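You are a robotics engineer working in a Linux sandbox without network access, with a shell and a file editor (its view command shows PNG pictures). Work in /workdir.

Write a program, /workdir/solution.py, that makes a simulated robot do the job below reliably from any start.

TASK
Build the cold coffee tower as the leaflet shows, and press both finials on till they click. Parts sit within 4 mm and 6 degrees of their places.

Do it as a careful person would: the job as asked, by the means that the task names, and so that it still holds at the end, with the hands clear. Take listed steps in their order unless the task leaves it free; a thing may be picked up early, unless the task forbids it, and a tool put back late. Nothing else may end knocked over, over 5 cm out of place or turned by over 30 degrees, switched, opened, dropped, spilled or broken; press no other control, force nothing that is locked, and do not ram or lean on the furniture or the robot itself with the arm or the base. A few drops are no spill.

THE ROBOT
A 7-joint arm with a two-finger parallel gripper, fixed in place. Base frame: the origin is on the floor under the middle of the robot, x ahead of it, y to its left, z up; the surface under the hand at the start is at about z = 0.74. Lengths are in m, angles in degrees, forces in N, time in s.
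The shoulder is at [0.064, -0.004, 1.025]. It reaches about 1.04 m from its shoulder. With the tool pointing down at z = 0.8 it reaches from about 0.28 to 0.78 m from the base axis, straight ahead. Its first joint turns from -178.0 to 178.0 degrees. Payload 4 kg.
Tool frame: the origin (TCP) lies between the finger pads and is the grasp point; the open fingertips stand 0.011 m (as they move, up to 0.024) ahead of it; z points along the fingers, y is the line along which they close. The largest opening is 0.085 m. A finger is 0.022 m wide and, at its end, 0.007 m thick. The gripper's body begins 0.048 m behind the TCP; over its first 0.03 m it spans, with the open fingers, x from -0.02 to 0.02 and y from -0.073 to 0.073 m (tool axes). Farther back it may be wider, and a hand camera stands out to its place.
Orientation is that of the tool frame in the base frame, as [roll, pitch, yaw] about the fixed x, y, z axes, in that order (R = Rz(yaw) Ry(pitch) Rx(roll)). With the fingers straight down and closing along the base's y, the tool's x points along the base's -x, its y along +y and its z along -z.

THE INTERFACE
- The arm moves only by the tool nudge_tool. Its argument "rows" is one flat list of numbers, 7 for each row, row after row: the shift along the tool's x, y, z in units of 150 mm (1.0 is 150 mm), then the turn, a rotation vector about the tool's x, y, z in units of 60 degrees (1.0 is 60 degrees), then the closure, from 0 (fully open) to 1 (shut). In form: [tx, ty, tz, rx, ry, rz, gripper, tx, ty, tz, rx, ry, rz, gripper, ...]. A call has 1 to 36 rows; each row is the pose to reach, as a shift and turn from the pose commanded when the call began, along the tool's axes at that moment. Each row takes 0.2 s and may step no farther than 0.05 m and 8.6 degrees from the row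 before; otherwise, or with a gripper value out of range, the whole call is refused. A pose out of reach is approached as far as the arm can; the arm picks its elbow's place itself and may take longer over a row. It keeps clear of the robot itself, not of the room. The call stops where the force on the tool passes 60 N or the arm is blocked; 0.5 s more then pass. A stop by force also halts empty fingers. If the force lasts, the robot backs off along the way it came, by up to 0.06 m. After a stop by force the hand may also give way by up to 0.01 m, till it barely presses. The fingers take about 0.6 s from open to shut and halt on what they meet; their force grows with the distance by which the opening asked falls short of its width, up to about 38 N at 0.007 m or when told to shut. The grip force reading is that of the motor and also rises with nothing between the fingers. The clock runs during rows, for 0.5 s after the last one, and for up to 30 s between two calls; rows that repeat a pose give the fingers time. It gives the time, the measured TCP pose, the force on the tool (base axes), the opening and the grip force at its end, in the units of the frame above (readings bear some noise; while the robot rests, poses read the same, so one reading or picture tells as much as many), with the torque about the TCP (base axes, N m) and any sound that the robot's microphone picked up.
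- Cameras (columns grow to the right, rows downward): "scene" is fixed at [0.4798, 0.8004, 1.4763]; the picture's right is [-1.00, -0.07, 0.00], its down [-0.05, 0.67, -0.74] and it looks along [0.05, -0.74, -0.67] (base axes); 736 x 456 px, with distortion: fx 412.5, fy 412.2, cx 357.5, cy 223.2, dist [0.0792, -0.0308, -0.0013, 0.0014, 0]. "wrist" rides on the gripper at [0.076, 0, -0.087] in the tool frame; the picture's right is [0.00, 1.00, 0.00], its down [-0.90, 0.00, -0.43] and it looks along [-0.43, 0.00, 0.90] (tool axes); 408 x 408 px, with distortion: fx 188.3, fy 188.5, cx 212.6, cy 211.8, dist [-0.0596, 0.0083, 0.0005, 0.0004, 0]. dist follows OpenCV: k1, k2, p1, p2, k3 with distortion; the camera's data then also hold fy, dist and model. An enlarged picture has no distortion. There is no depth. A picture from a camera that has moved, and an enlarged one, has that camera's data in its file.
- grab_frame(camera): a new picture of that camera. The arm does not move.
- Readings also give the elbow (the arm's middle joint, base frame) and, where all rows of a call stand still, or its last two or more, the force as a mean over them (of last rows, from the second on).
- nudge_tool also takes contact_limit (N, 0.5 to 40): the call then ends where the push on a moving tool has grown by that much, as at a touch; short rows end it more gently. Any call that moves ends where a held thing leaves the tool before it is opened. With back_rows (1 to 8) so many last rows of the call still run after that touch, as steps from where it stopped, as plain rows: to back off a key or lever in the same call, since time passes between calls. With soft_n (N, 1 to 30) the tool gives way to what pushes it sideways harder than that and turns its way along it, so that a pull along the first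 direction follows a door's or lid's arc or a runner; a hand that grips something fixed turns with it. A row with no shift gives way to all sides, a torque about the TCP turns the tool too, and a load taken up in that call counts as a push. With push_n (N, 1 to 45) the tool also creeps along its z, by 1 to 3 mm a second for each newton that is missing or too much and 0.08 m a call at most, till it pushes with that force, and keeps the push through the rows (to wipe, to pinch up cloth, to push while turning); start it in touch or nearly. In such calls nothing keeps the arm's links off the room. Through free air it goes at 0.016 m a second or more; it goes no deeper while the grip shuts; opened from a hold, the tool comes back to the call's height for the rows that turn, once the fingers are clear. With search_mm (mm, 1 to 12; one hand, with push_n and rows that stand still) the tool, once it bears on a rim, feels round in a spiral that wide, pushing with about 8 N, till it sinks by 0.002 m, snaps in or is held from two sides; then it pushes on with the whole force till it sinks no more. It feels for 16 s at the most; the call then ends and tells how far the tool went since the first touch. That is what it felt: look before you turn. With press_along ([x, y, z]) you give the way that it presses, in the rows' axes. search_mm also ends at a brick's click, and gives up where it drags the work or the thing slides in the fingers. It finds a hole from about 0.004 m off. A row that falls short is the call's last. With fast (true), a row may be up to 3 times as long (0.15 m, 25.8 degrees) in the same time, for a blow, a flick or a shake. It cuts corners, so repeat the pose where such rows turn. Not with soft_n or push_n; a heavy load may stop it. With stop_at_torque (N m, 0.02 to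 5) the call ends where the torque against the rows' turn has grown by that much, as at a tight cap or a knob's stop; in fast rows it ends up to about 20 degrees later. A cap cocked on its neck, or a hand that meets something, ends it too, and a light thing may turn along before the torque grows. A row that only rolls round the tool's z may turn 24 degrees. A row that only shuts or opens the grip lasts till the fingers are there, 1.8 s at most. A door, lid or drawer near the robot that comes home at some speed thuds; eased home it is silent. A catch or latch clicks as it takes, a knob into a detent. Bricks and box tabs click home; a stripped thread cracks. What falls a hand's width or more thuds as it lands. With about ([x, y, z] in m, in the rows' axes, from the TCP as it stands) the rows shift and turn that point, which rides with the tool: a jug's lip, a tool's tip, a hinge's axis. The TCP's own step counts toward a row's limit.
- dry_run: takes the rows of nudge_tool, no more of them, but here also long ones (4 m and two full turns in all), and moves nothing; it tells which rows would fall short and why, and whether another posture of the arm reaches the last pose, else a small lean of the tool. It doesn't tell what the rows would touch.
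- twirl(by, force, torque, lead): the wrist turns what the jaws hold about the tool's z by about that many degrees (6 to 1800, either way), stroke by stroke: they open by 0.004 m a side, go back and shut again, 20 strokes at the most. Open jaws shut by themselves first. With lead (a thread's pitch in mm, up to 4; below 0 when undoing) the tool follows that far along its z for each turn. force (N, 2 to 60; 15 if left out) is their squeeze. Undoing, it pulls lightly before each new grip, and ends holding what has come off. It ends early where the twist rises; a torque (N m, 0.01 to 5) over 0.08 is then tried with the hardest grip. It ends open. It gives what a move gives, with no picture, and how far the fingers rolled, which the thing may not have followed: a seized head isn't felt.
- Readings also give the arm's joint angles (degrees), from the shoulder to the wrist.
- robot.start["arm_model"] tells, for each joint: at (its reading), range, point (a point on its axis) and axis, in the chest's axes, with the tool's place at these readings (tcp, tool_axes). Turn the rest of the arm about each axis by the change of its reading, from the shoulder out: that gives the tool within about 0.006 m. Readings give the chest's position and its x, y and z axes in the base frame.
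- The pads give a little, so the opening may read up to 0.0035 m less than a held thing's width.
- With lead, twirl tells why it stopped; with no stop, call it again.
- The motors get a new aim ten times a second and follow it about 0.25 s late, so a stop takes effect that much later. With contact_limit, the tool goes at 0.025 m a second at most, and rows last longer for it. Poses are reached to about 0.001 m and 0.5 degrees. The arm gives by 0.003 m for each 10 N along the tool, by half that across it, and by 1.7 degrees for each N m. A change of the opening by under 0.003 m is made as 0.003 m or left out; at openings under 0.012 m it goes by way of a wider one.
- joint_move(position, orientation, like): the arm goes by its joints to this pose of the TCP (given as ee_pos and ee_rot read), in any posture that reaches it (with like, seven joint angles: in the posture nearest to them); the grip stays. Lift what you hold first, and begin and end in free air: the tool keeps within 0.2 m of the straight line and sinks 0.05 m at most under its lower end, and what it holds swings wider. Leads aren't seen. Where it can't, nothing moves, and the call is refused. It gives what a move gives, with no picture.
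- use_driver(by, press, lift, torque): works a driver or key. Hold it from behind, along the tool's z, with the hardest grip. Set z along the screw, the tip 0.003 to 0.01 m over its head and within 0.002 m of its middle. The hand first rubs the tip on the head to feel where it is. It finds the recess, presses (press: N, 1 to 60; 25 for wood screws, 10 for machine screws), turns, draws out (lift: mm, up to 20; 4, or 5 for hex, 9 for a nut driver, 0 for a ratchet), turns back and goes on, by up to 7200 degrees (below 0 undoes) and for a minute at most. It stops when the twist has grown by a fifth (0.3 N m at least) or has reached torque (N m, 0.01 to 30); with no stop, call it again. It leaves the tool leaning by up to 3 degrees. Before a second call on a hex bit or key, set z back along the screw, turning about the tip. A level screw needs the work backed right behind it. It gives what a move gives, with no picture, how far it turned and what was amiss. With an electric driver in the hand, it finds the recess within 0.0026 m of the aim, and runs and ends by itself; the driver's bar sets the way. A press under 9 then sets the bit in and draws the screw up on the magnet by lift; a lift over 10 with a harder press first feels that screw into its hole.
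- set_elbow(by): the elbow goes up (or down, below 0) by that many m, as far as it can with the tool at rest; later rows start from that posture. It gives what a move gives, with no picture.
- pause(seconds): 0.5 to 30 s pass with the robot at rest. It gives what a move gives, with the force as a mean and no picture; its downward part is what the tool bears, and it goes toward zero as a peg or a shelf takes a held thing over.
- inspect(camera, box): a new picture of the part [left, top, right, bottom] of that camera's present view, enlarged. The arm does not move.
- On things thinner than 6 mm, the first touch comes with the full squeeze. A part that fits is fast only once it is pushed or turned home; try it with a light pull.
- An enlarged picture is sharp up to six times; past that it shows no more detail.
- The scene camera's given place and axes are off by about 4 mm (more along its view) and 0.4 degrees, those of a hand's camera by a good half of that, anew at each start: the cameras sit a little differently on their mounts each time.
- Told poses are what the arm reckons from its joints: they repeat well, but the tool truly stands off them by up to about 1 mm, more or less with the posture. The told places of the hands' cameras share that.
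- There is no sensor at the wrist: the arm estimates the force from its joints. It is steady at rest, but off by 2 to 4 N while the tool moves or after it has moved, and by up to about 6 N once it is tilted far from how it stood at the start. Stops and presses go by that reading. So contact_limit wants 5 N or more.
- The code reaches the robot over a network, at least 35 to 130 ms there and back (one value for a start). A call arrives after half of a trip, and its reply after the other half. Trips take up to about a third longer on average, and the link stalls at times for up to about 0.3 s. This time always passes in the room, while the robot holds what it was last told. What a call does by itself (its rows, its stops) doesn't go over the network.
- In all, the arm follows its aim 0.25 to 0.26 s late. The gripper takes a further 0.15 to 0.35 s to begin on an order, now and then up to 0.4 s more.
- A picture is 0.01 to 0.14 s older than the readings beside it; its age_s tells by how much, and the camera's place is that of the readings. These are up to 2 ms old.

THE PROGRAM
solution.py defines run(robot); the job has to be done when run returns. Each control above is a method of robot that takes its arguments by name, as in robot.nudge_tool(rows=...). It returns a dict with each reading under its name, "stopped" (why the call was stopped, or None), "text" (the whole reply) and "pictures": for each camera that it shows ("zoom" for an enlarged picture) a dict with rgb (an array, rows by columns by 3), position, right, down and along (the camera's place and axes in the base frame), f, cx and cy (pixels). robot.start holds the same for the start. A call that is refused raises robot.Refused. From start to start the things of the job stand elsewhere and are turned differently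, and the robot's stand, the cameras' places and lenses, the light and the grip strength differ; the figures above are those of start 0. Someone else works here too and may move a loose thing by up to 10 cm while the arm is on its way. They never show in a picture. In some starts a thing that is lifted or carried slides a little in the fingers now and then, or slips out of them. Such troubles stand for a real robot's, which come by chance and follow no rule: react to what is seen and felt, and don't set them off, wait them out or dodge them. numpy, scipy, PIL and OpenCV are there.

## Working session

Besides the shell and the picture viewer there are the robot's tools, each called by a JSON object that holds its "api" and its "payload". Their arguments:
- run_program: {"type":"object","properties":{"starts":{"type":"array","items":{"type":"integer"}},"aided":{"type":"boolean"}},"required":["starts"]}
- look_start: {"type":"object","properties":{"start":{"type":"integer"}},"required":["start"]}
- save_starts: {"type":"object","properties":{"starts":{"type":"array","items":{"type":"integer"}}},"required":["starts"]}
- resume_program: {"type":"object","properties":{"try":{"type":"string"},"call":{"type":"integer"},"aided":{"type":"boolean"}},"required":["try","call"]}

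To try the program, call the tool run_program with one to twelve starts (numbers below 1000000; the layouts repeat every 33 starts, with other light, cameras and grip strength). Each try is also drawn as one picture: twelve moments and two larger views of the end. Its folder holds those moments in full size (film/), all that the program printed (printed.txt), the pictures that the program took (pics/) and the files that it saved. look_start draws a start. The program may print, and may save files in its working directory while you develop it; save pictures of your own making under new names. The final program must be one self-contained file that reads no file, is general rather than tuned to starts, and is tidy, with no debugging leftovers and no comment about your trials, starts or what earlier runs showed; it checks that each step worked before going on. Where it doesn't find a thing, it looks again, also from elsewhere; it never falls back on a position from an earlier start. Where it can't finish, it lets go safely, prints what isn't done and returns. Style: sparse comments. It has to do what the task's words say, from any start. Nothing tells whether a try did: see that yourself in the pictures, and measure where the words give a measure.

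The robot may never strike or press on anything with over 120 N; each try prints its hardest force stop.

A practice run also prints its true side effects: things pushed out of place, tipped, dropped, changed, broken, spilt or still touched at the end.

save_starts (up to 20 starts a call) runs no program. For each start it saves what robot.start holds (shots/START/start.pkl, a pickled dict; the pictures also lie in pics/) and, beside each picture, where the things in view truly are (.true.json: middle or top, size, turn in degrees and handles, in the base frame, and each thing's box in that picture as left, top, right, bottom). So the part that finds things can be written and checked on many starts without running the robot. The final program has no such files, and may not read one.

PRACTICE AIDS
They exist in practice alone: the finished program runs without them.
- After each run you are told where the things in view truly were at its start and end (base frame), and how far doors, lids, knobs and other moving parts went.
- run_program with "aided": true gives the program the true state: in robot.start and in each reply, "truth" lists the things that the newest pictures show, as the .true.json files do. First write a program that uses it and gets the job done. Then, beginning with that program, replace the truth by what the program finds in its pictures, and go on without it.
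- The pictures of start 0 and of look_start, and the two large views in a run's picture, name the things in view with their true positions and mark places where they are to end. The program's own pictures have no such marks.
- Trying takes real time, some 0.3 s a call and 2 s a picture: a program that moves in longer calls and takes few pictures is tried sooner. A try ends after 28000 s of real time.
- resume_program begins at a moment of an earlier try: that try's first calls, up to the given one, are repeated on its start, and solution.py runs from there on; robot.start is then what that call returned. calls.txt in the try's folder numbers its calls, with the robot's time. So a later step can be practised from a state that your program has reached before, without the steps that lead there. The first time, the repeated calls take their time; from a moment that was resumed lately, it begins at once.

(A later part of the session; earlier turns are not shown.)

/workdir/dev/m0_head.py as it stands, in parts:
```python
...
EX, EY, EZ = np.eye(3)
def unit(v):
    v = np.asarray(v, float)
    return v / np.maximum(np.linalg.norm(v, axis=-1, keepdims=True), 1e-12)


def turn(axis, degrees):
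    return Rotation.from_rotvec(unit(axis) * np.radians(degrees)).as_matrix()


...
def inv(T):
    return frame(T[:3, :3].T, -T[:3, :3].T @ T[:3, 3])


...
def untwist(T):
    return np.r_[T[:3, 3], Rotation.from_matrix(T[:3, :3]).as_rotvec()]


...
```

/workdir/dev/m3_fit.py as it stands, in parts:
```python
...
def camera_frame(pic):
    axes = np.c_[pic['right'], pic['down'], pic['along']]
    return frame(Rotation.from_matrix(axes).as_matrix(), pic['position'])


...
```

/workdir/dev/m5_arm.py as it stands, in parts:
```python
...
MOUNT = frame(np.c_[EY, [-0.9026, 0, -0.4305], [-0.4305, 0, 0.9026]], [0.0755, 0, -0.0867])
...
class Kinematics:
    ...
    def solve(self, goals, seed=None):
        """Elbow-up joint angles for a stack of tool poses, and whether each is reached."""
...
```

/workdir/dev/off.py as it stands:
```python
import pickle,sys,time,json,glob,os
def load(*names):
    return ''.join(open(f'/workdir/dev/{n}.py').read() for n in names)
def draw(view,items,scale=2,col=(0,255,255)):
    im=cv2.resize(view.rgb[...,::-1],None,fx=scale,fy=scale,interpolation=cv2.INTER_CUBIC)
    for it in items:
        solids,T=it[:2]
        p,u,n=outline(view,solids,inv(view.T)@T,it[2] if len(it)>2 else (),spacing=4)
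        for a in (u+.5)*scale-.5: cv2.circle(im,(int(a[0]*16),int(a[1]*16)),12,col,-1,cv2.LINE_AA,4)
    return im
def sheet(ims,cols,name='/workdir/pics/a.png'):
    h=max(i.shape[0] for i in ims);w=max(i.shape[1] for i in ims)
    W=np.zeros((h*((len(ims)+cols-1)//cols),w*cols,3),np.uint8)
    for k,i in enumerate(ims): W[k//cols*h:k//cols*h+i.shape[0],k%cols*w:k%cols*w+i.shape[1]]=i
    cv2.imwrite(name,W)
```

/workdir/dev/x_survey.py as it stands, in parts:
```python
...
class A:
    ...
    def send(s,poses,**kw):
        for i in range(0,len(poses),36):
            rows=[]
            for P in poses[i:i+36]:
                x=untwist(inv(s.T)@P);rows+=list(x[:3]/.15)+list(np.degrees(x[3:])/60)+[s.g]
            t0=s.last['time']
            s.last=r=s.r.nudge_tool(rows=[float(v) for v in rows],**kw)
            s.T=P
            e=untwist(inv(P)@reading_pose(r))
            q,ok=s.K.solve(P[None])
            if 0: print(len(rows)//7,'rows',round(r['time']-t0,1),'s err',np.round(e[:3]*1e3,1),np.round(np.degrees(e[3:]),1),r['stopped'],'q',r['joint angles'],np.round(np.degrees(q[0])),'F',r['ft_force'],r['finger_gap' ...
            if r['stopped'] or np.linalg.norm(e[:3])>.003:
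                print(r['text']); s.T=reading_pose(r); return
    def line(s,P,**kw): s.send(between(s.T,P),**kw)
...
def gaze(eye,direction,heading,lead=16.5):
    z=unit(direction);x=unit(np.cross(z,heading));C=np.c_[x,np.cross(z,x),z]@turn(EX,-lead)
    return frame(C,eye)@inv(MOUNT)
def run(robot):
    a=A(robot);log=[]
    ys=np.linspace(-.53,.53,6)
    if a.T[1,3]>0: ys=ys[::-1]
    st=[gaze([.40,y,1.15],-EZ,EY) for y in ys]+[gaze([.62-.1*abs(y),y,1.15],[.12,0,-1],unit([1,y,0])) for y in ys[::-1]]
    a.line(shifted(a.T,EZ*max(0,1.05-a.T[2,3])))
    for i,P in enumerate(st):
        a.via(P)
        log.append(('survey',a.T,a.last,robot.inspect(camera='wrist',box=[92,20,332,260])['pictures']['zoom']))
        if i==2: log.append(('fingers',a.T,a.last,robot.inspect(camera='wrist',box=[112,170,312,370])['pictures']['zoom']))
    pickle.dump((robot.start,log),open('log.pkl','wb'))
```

{"api": "run_program", "payload": {"starts": [1,8,9,12]}}

```text
start 1: the program ran to its end; ended at 31 s after 26 calls; force stops 0; side effects: none; picture: runs/009_start1/film.png
truly, at the start (base frame, m): tower base middle [0.448, -0.04, 0.76], turned -93.0 degrees; medium post middle [0.603, 0.386, 0.812], turned -96.0 degrees; medium post middle [0.599, 0.336, 0.812], turned -96.0 degrees; tower shelf middle [0.408, 0.147, 0.746], turned 15.0 degrees; short post middle [0.678, 0.467, 0.78], turned 93.0 degrees; short post middle [0.32, 0.276, 0.78], turned -43.0 degrees; tower shelf middle [0.449, 0.307, 0.746], turned 33.0 degrees; long post middle [0.613, 0.485, 0.824], turned -96.0 degrees; long post middle [0.608, 0.436, 0.824], turned -96.0 degrees; tower shelf middle [0.415, 0.469, 0.746], turned -22.0 degrees; small carafe middle [0.554, -0.289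, 0.776], turned 83.0 degrees; china funnel middle [0.663, -0.029, 0.772], turned -94.0 degrees; amber beaker middle [0.318, 0.001, 0.778], turned 170.0 degrees; grounds basket middle [0.612, 0.08, 0.768], turned -22.0 degrees; spreader disc middle [0.631, -0.441, 0.748], turned 97.0 degrees; drip valve middle [0.657, -0.106, 0.769], turned 108.0 degrees
truly, at the end (base frame, m): tower base middle [0.448, -0.04, 0.76], turned -93.0 degrees; medium post middle [0.603, 0.386, 0.812], turned -96.0 degrees; medium post middle [0.599, 0.336, 0.812], turned -96.0 degrees; tower shelf middle [0.408, 0.147, 0.746], turned 15.0 degrees; short post middle [0.678, 0.467, 0.78], turned 93.0 degrees; short post middle [0.32, 0.276, 0.78], turned -43.0 degrees; tower shelf middle [0.449, 0.307, 0.746], turned 33.0 degrees; long post middle [0.613, 0.485, 0.824], turned -96.0 degrees; long post middle [0.608, 0.436, 0.824], turned -96.0 degrees; tower shelf middle [0.415, 0.469, 0.746], turned -22.0 degrees; small carafe middle [0.554, -0.289, 0.776], turned 83.0 degrees; china funnel middle [0.663, -0.029, 0.772], turned -94.0 degrees; amber beaker middle [0.318, 0.001, 0.778], turned 170.0 degrees; grounds basket middle [0.612, 0.08, 0.768], turned -22.0 degrees; drip valve middle [0.657, -0.106, 0.769], turned 108.0 degrees; water flask middle [0.414, -0.346, 0.78], turned -126.0 degrees
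UNREACH [ 0.4        -0.59100971  1.05255679]
time: 16.5
ee_pos: [0.3772, -0.5343, 0.8929]
ee_rot: [-174.8, -18.4, 84.4]
ft_force: [-1.5, 0.4, 0.0]
wrist_torque: [0.06, -0.34, -0.11]
finger_gap: 0.0851
grasp_force: 0.1
joint angles: [-62.1, 75.6, 4.7, 3.9, -11.0, 118.6, 145.5]
elbow: [0.2459, -0.363, 1.129]
out of reach, approached as far as the arm can: row 7 (row 7: joint 6 at its end (1 is at the shoulder); short by 0.015 m and 1.0 degrees)
joints allow a turn about the tool's z of: [320.0, -30.0]
chest position: [0.0001, 0.0002, 1.0247]
chest axes: [[1.0, 0.0, 0.0], [0.0, 1.0, 0.0], [0.0, 0.0, 1.0]]
time: 26.6
ee_pos: [0.56, 0.1008, 1.0428]
ee_rot: [178.9, -15.7, 6.7]
ft_force: [-1.5, -0.7, 0.2]
wrist_torque: [0.12, -0.36, 0.12]
finger_gap: 0.0851
grasp_force: 0.0
joint angles: [10.4, 17.4, -3.4, 88.5, 4.6, 58.8, -8.9]
elbow: [0.184, 0.0169, 1.4263]
joints allow a turn about the tool's z of: [180.0, -230.0]
chest position: [0.0001, 0.0002, 1.0247]
chest axes: [[1.0, 0.0001, 0.0], [-0.0001, 1.0, 0.0], [0.0, 0.0, 1.0]]

start 8: the program ran to its end; ended at 29 s after 26 calls; force stops 0; side effects: none; picture: runs/009_start8/film.png
truly, at the start (base frame, m): tower base middle [0.509, 0.031, 0.76], turned 5.0 degrees; medium post middle [0.608, 0.335, 0.812], turned -87.0 degrees; medium post middle [0.61, 0.285, 0.812], turned -87.0 degrees; tower shelf middle [0.442, 0.189, 0.746], turned 2.0 degrees; short post middle [0.563, 0.3, 0.751], turned 176.0 degrees; short post middle [0.55, 0.139, 0.751], turned 119.0 degrees; tower shelf middle [0.423, 0.284, 0.746], turned 2.0 degrees; long post middle [0.603, 0.434, 0.824], turned -87.0 degrees; long post middle [0.605, 0.384, 0.824], turned -87.0 degrees; tower shelf middle [0.462, 0.379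, 0.746], turned 4.0 degrees; small carafe middle [0.445, -0.293, 0.776], turned -163.0 degrees; china funnel middle [0.342, -0.275, 0.766], turned -55.0 degrees; amber beaker middle [0.469, -0.21, 0.767], turned 93.0 degrees; grounds basket middle [0.346, -0.012, 0.768], turned -114.0 degrees; spreader disc middle [0.74, -0.352, 0.748], turned -171.0 degrees; drip valve middle [0.563, -0.463, 0.764], turned 109.0 degrees
truly, at the end (base frame, m): tower base middle [0.509, 0.031, 0.76], turned 5.0 degrees; medium post middle [0.608, 0.335, 0.812], turned -87.0 degrees; medium post middle [0.61, 0.285, 0.812], turned -87.0 degrees; tower shelf middle [0.442, 0.189, 0.746], turned 2.0 degrees; short post middle [0.563, 0.3, 0.751], turned 176.0 degrees; short post middle [0.55, 0.139, 0.751], turned 119.0 degrees; tower shelf middle [0.423, 0.284, 0.746], turned 2.0 degrees; long post middle [0.603, 0.434, 0.824], turned -87.0 degrees; long post middle [0.605, 0.384, 0.824], turned -87.0 degrees; tower shelf middle [0.462, 0.379, 0.746], turned 4.0 degrees; small carafe middle [0.445, -0.293, 0.776], turned -163.0 degrees; china funnel middle [0.342, -0.275, 0.766], turned -55.0 degrees; amber beaker middle [0.469, -0.21, 0.767], turned 93.0 degrees; grounds basket middle [0.346, -0.012, 0.768], turned -114.0 degrees; spreader disc middle [0.74, -0.352, 0.748], turned -171.0 degrees; drip valve middle [0.563, -0.463, 0.764], turned 109.0 degrees
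UNREACH [ 0.4        -0.59100971  1.05255679]
time: 14.9
ee_pos: [0.3771, -0.5322, 0.8863]
ee_rot: [-174.0, -18.5, 84.7]
ft_force: [-2.6, 2.0, 0.6]
wrist_torque: [-0.29, -0.24, -0.16]
finger_gap: 0.0851
grasp_force: 0.1
joint angles: [-60.6, 75.4, 28.1, 5.4, -32.7, 118.6, 147.1]
elbow: [0.2549, -0.3589, 1.128]
out of reach, approached as far as the arm can: row 7 (row 7: joint 6 at its end (1 is at the shoulder); short by 0.018 m and 1.0 degrees)
joints allow a turn about the tool's z of: [320.0, -20.0]
chest position: [-0.0, 0.0002, 1.0248]
chest axes: [[1.0, -0.0001, 0.0], [0.0001, 1.0, 0.0], [0.0, 0.0, 1.0]]

start 9: the program ran to its end; ended at 29 s after 26 calls; force stops 0; side effects: none; picture: runs/009_start9/film.png
truly, at the start (base frame, m): tower base middle [0.468, -0.009, 0.76], turned -90.0 degrees; medium post middle [0.547, 0.339, 0.812], turned -88.0 degrees; medium post middle [0.549, 0.289, 0.812], turned -88.0 degrees; tower shelf middle [0.326, 0.005, 0.746], turned 68.0 degrees; short post middle [0.318, 0.036, 0.792], turned -167.0 degrees; short post middle [0.316, 0.296, 0.78], turned -132.0 degrees; tower shelf middle [0.342, 0.215, 0.746], turned -11.0 degrees; long post middle [0.544, 0.438, 0.824], turned -88.0 degrees; long post middle [0.546, 0.389, 0.824], turned -88.0 degrees; tower shelf middle [0.45, 0.424, 0.746], turned -86.0 degrees; small carafe middle [0.597, -0.08, 0.776], turned -180.0 degrees; china funnel middle [0.386, -0.295, 0.766], turned 6.0 degrees; amber beaker middle [0.333, -0.034, 0.79], turned 57.0 degrees; grounds basket middle [0.371, -0.502, 0.768], turned 11.0 degrees; spreader disc middle [0.25, -0.168, 0.748], turned -131.0 degrees; drip valve middle [0.417, -0.219, 0.764], turned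 155.0 degrees
truly, at the end (base frame, m): tower base middle [0.468, -0.009, 0.76], turned -90.0 degrees; medium post middle [0.547, 0.339, 0.812], turned -88.0 degrees; medium post middle [0.549, 0.289, 0.812], turned -88.0 degrees; tower shelf middle [0.326, 0.005, 0.746], turned 68.0 degrees; short post middle [0.318, 0.036, 0.792], turned -167.0 degrees; short post middle [0.316, 0.296, 0.78], turned -132.0 degrees; tower shelf middle [0.342, 0.215, 0.746], turned -11.0 degrees; long post middle [0.544, 0.438, 0.824], turned -88.0 degrees; long post middle [0.546, 0.389, 0.824], turned -88.0 degrees; tower shelf middle [0.45, 0.424, 0.746], turned -86.0 degrees; small carafe middle [0.597, -0.08, 0.776], turned -180.0 degrees; china funnel middle [0.386, -0.295, 0.766], turned 6.0 degrees; amber beaker middle [0.333, -0.034, 0.79], turned 57.0 degrees; grounds basket middle [0.371, -0.502, 0.768], turned 11.0 degrees; spreader disc middle [0.25, -0.168, 0.748], turned -131.0 degrees; drip valve middle [0.417, -0.219, 0.764], turned 155.0 degrees
UNREACH [ 0.4        -0.59100971  1.05255679]
time: 15.3
ee_pos: [0.3775, -0.5339, 0.8935]
ee_rot: [-174.7, -18.1, 84.7]
ft_force: [-0.3, -1.6, -0.2]
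wrist_torque: [0.17, -0.12, 0.24]
finger_gap: 0.0851
grasp_force: 0.2
joint angles: [-61.7, 74.9, 7.5, 5.2, -13.2, 117.9, 146.0]
elbow: [0.248, -0.3611, 1.133]
out of reach, approached as far as the arm can: row 7 (row 7: joint 6 at its end (1 is at the shoulder); short by 0.014 m and 1.0 degrees)
joints allow a turn about the tool's z of: [320.0, -30.0]
chest position: [0.0001, 0.0, 1.0249]
chest axes: [[1.0, 0.0, 0.0], [0.0, 1.0, 0.0], [0.0, 0.0, 1.0]]

start 12: the program ran to its end; ended at 34 s after 27 calls; force stops 0; side effects: none; picture: runs/009_start12/film.png
truly, at the start (base frame, m): tower base middle [0.567, -0.066, 0.76], turned -88.0 degrees; medium post middle [0.678, 0.299, 0.812], turned -87.0 degrees; medium post middle [0.68, 0.249, 0.812], turned -87.0 degrees; tower shelf middle [0.522, 0.11, 0.746], turned -1.0 degrees; short post middle [0.761, 0.171, 0.751], turned 116.0 degrees; short post middle [0.402, 0.044, 0.78], turned -21.0 degrees; tower shelf middle [0.502, 0.193, 0.746], turned 3.0 degrees; long post middle [0.673, 0.399, 0.824], turned -87.0 degrees; long post middle [0.676, 0.349, 0.824], turned -87.0 degrees; tower shelf middle [0.453, 0.352, 0.746], turned 7.0 degrees; small carafe middle [0.72, -0.082, 0.776], turned -170.0 degrees; china funnel middle [0.72, -0.189, 0.758], turned 112.0 degrees; amber beaker middle [0.744, -0.42, 0.778], turned 71.0 degrees; grounds basket middle [0.5, -0.224, 0.768], turned -157.0 degrees; spreader disc middle [0.446, -0.481, 0.748], turned 82.0 degrees; drip valve middle [0.552, -0.397, 0.764], turned -111.0 degrees
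truly, at the end (base frame, m): tower base middle [0.567, -0.066, 0.76], turned -88.0 degrees; medium post middle [0.678, 0.299, 0.812], turned -87.0 degrees; medium post middle [0.68, 0.249, 0.812], turned -87.0 degrees; tower shelf middle [0.522, 0.11, 0.746], turned -1.0 degrees; short post middle [0.761, 0.171, 0.751], turned 116.0 degrees; short post middle [0.402, 0.044, 0.78], turned -21.0 degrees; tower shelf middle [0.502, 0.193, 0.746], turned 3.0 degrees; long post middle [0.673, 0.399, 0.824], turned -87.0 degrees; long post middle [0.676, 0.349, 0.824], turned -87.0 degrees; tower shelf middle [0.453, 0.352, 0.746], turned 7.0 degrees; small carafe middle [0.72, -0.082, 0.776], turned -170.0 degrees; china funnel middle [0.72, -0.189, 0.758], turned 112.0 degrees; amber beaker middle [0.744, -0.42, 0.778], turned 71.0 degrees; grounds basket middle [0.5, -0.224, 0.768], turned -157.0 degrees; spreader disc middle [0.446, -0.481, 0.748], turned 82.0 degrees; drip valve middle [0.552, -0.397, 0.764], turned -111.0 degrees
UNREACH [ 0.4        -0.59100971  1.05255679]
time: 10.7
ee_pos: [0.3762, -0.5339, 0.8764]
ee_rot: [-172.9, -18.6, 80.4]
ft_force: [1.2, 0.6, 0.0]
wrist_torque: [-0.07, 0.17, 0.13]
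finger_gap: 0.0852
grasp_force: 0.1
joint angles: [-62.6, 77.5, -15.2, 3.7, 8.6, 117.8, 141.1]
elbow: [0.244, -0.367, 1.1169]
out of reach, approached as far as the arm can: row 4 (row 4: joint 4, 6 at its end (1 is at the shoulder); short by 0.021 m and 2.0 degrees)
joints allow a turn about the tool's z of: [310.0, -30.0]
chest position: [0.0001, 0.0002, 1.0247]
chest axes: [[1.0, 0.0, 0.0], [0.0, 1.0, 0.0], [0.0, 0.0, 1.0]]
```

```bash
cd /workdir
python3 - <<'E'
exec(open('/workdir/dev/off.py').read()); exec(load('m0_head','m1_solids','m2_parts','m3_fit','m5_arm'))
np.set_printoptions(precision=2,suppress=True,linewidth=160)
st,L=pickle.load(open('runs/009_start9/log.pkl','rb'))
for tag,T,r,p in L:
    C=camera_frame(p)@inv(MOUNT);print((C[:3,3]-T[:3,3])*1e3,np.degrees(untwist(inv(T)@C)[3:]),(r['ee_pos']-T[:3,3])*1e3,p['age_s'])
sheet([l[3]['rgb'][...,::-1] for l in L if l is not L[6]][:12],4)
im=cv2.imread('pics/a.png');cv2.imwrite('pics/a.png',im)
E
```

```text
[-0.19 -0.07 -0.36] [-0.24 -0.22  0.34] [-0.2   0.41 -0.36] 0.033
[-0.26 -0.3   0.09] [-0.23 -0.18 -0.07] [-0.3   0.01 -0.06] 0.031
[-0.62 -0.59  0.17] [0.09 0.13 0.22] [-0.4   0.01  0.34] 0.013
[-0.53 -0.51  0.18] [0.09 0.11 0.22] [-0.4   0.01  0.34] 0.03
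[-0.28 -1.08  0.02] [0.09 0.07 0.19] [ 0.   -0.69 -0.06] 0.028
[ 0.56  0.33 -0.22] [0.04 0.02 0.13] [ 0.5   0.71 -0.66] 0.034
[ 0.01 -0.4   0.03] [-0.06  0.06  0.05] [0. 0. 0.] 0.044
[-0.67 -1.97  0.25] [ 0.01 -0.05  0.15] [-0.77 -1.23  0.26] 0.035
[-0.26 -1.21 -0.14] [-0.06  0.06  0.16] [-0.12 -0.71  0.07] 0.017
[ 0.48 -1.51  0.87] [-0.06  0.03  0.21] [ 0.62 -0.88  0.98] 0.022
[ 0.28 -1.03  1.48] [-0.03 -0.1   0.25] [ 0.42 -0.52  1.48] 0.017
[ 1.21 -1.28  0.93] [-0.01 -0.17  0.26] [ 1.48 -0.79  1.37] 0.033
[ 1.38 -1.19  1.54] [-0.06  0.19 -0.05] [ 1.33 -0.67  1.36] 0.025
```

View /workdir/pics/a.png

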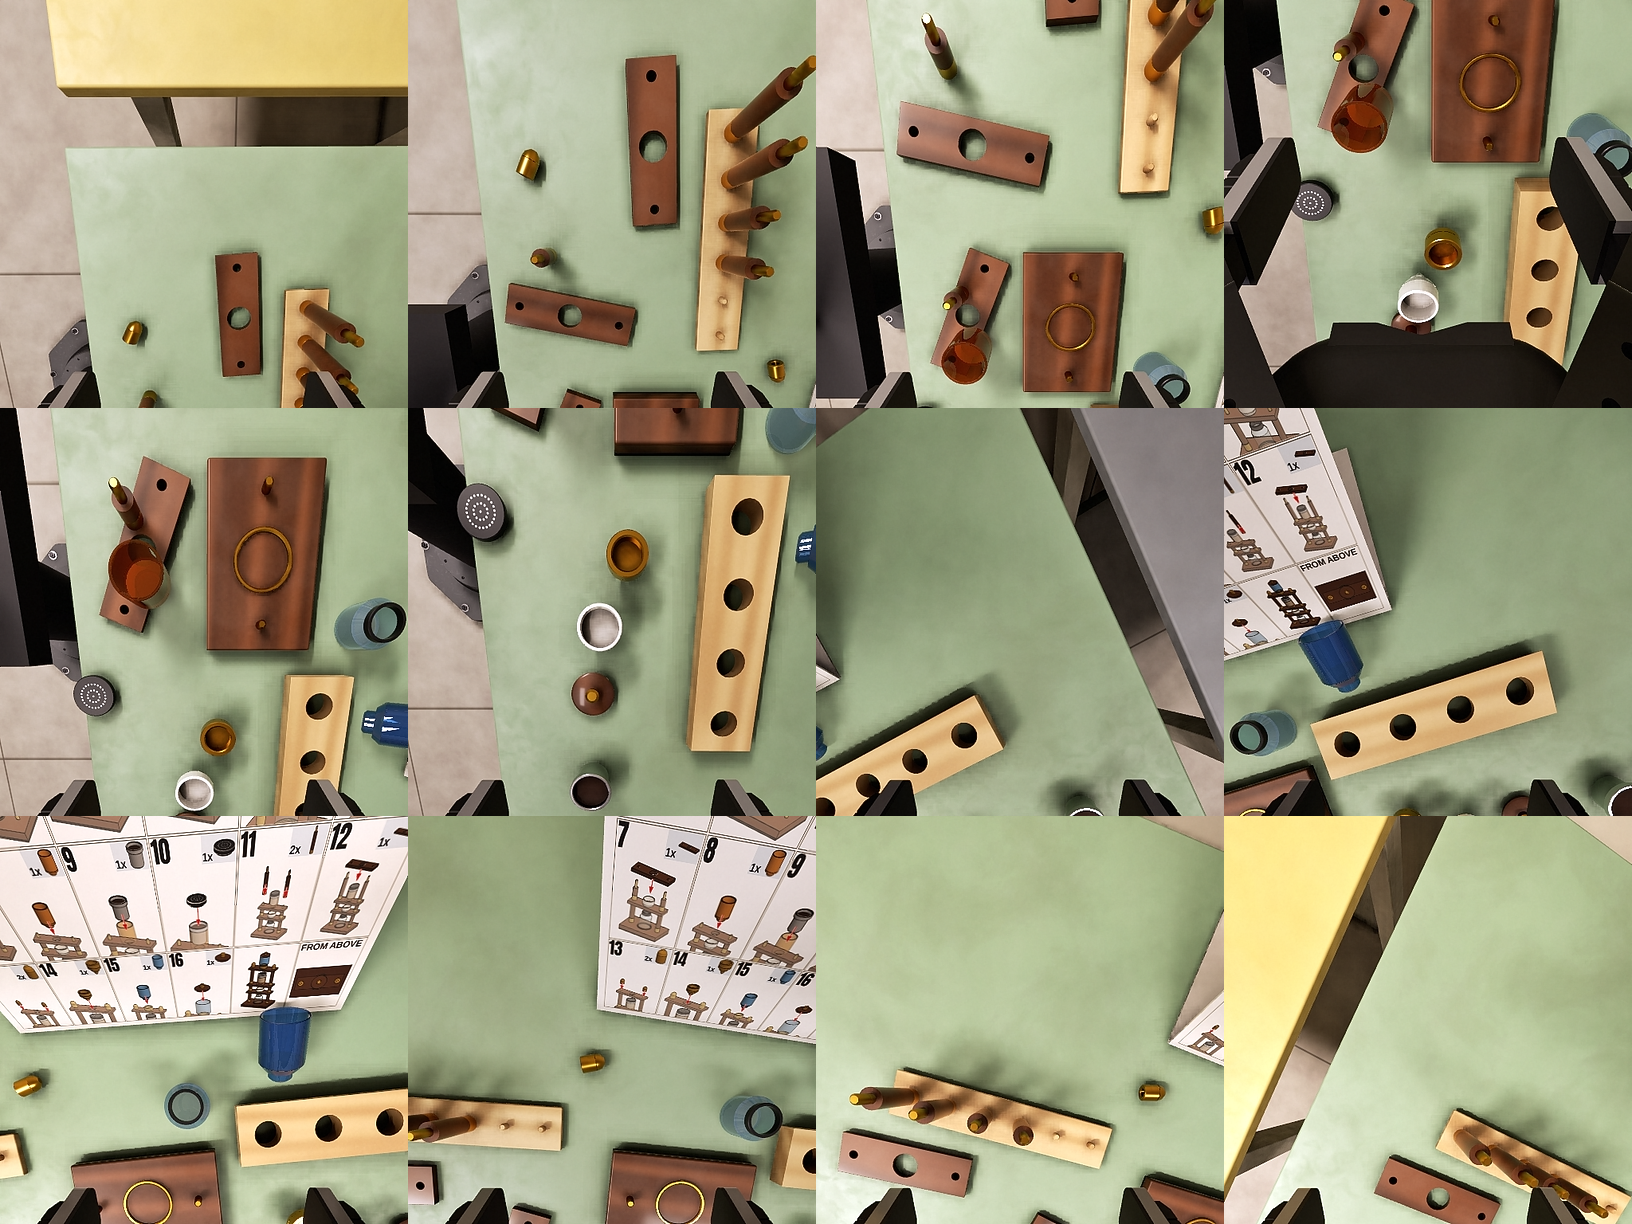

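```bash
cd /workdir; python3 - <<'E'
s=open('dev/x_survey.py').read()
s=s.replace("st=[gaze([.40,y,1.15],-EZ,EY) for y in ys]+[gaze([.62-.1*abs(y),y,1.15],[.12,0,-1],unit([1,y,0])) for y in ys[::-1]]","st=[gaze([.40,y,1.15],-EZ,turn(EZ,55)@[.4,y,0]) for y in ys]+[gaze([.63-.1*abs(y),y,1.15],[.05,0,-1],turn(EZ,-30)@[.6,y,0]) for y in ys[::-1]]").replace("-.53,.53","-.5,.5").replace("print(r['text']); ","")
open('dev/x_survey.py','w').write(s)
E
cat dev/m0_head.py dev/m3_fit.py dev/m5_arm.py dev/x_survey.py > solution.py; python3 - <<'E'
import pickle
exec(open('solution.py').read())
np.set_printoptions(precision=2,suppress=True,linewidth=160)
K=Kinematics(pickle.load(open('shots/0/start.pkl','rb')));ys=np.linspace(-.5,.5,6)
st=np.array([gaze([.40,y,1.15],-EZ,turn(EZ,55)@[.4,y,0]) for y in ys]+[gaze([.63-.1*abs(y),y,1.15],[.05,0,-1],turn(EZ,-30)@[.6,y,0]) for y in ys[::-1]])
q,ok=K.solve(st);print(np.c_[np.degrees(q).round(),ok,st[:,:3,3].round(2)])
E
```

```text
[[-66.    35.    -1.    57.    -8.    85.    70.     1.     0.34  -0.5    1.05]
 [-55.    14.    -0.    89.    -9.    74.    75.     1.     0.34  -0.32   1.05]
 [-34.     1.    -0.   105.    -9.    72.    78.     1.     0.35  -0.14   1.05]
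 [ -1.    -0.    -0.   106.    -9.    71.    72.     1.     0.38   0.04   1.05]
 [ 29.    12.    -0.    92.    -8.    72.    65.     1.     0.4    0.24   1.05]
 [ 46.    33.    -0.    61.    -8.    82.    60.     1.     0.42   0.44   1.05]
 [ 50.    49.     1.    32.     7.    91.   -39.     1.     0.52   0.49   1.05]
 [ 36.    30.     0.    67.     7.    74.   -41.     1.     0.54   0.3    1.05]
 [ 17.    22.     0.    79.     7.    69.   -39.     1.     0.57   0.12   1.05]
 [ -4.    22.     0.    79.     5.    69.   -37.     1.     0.58  -0.06   1.05]
 [-24.    29.     0.    69.     4.    73.   -33.     1.     0.57  -0.25   1.05]
 [-40.    47.     0.    36.     2.    88.   -30.     1.     0.56  -0.44   1.05]]
```

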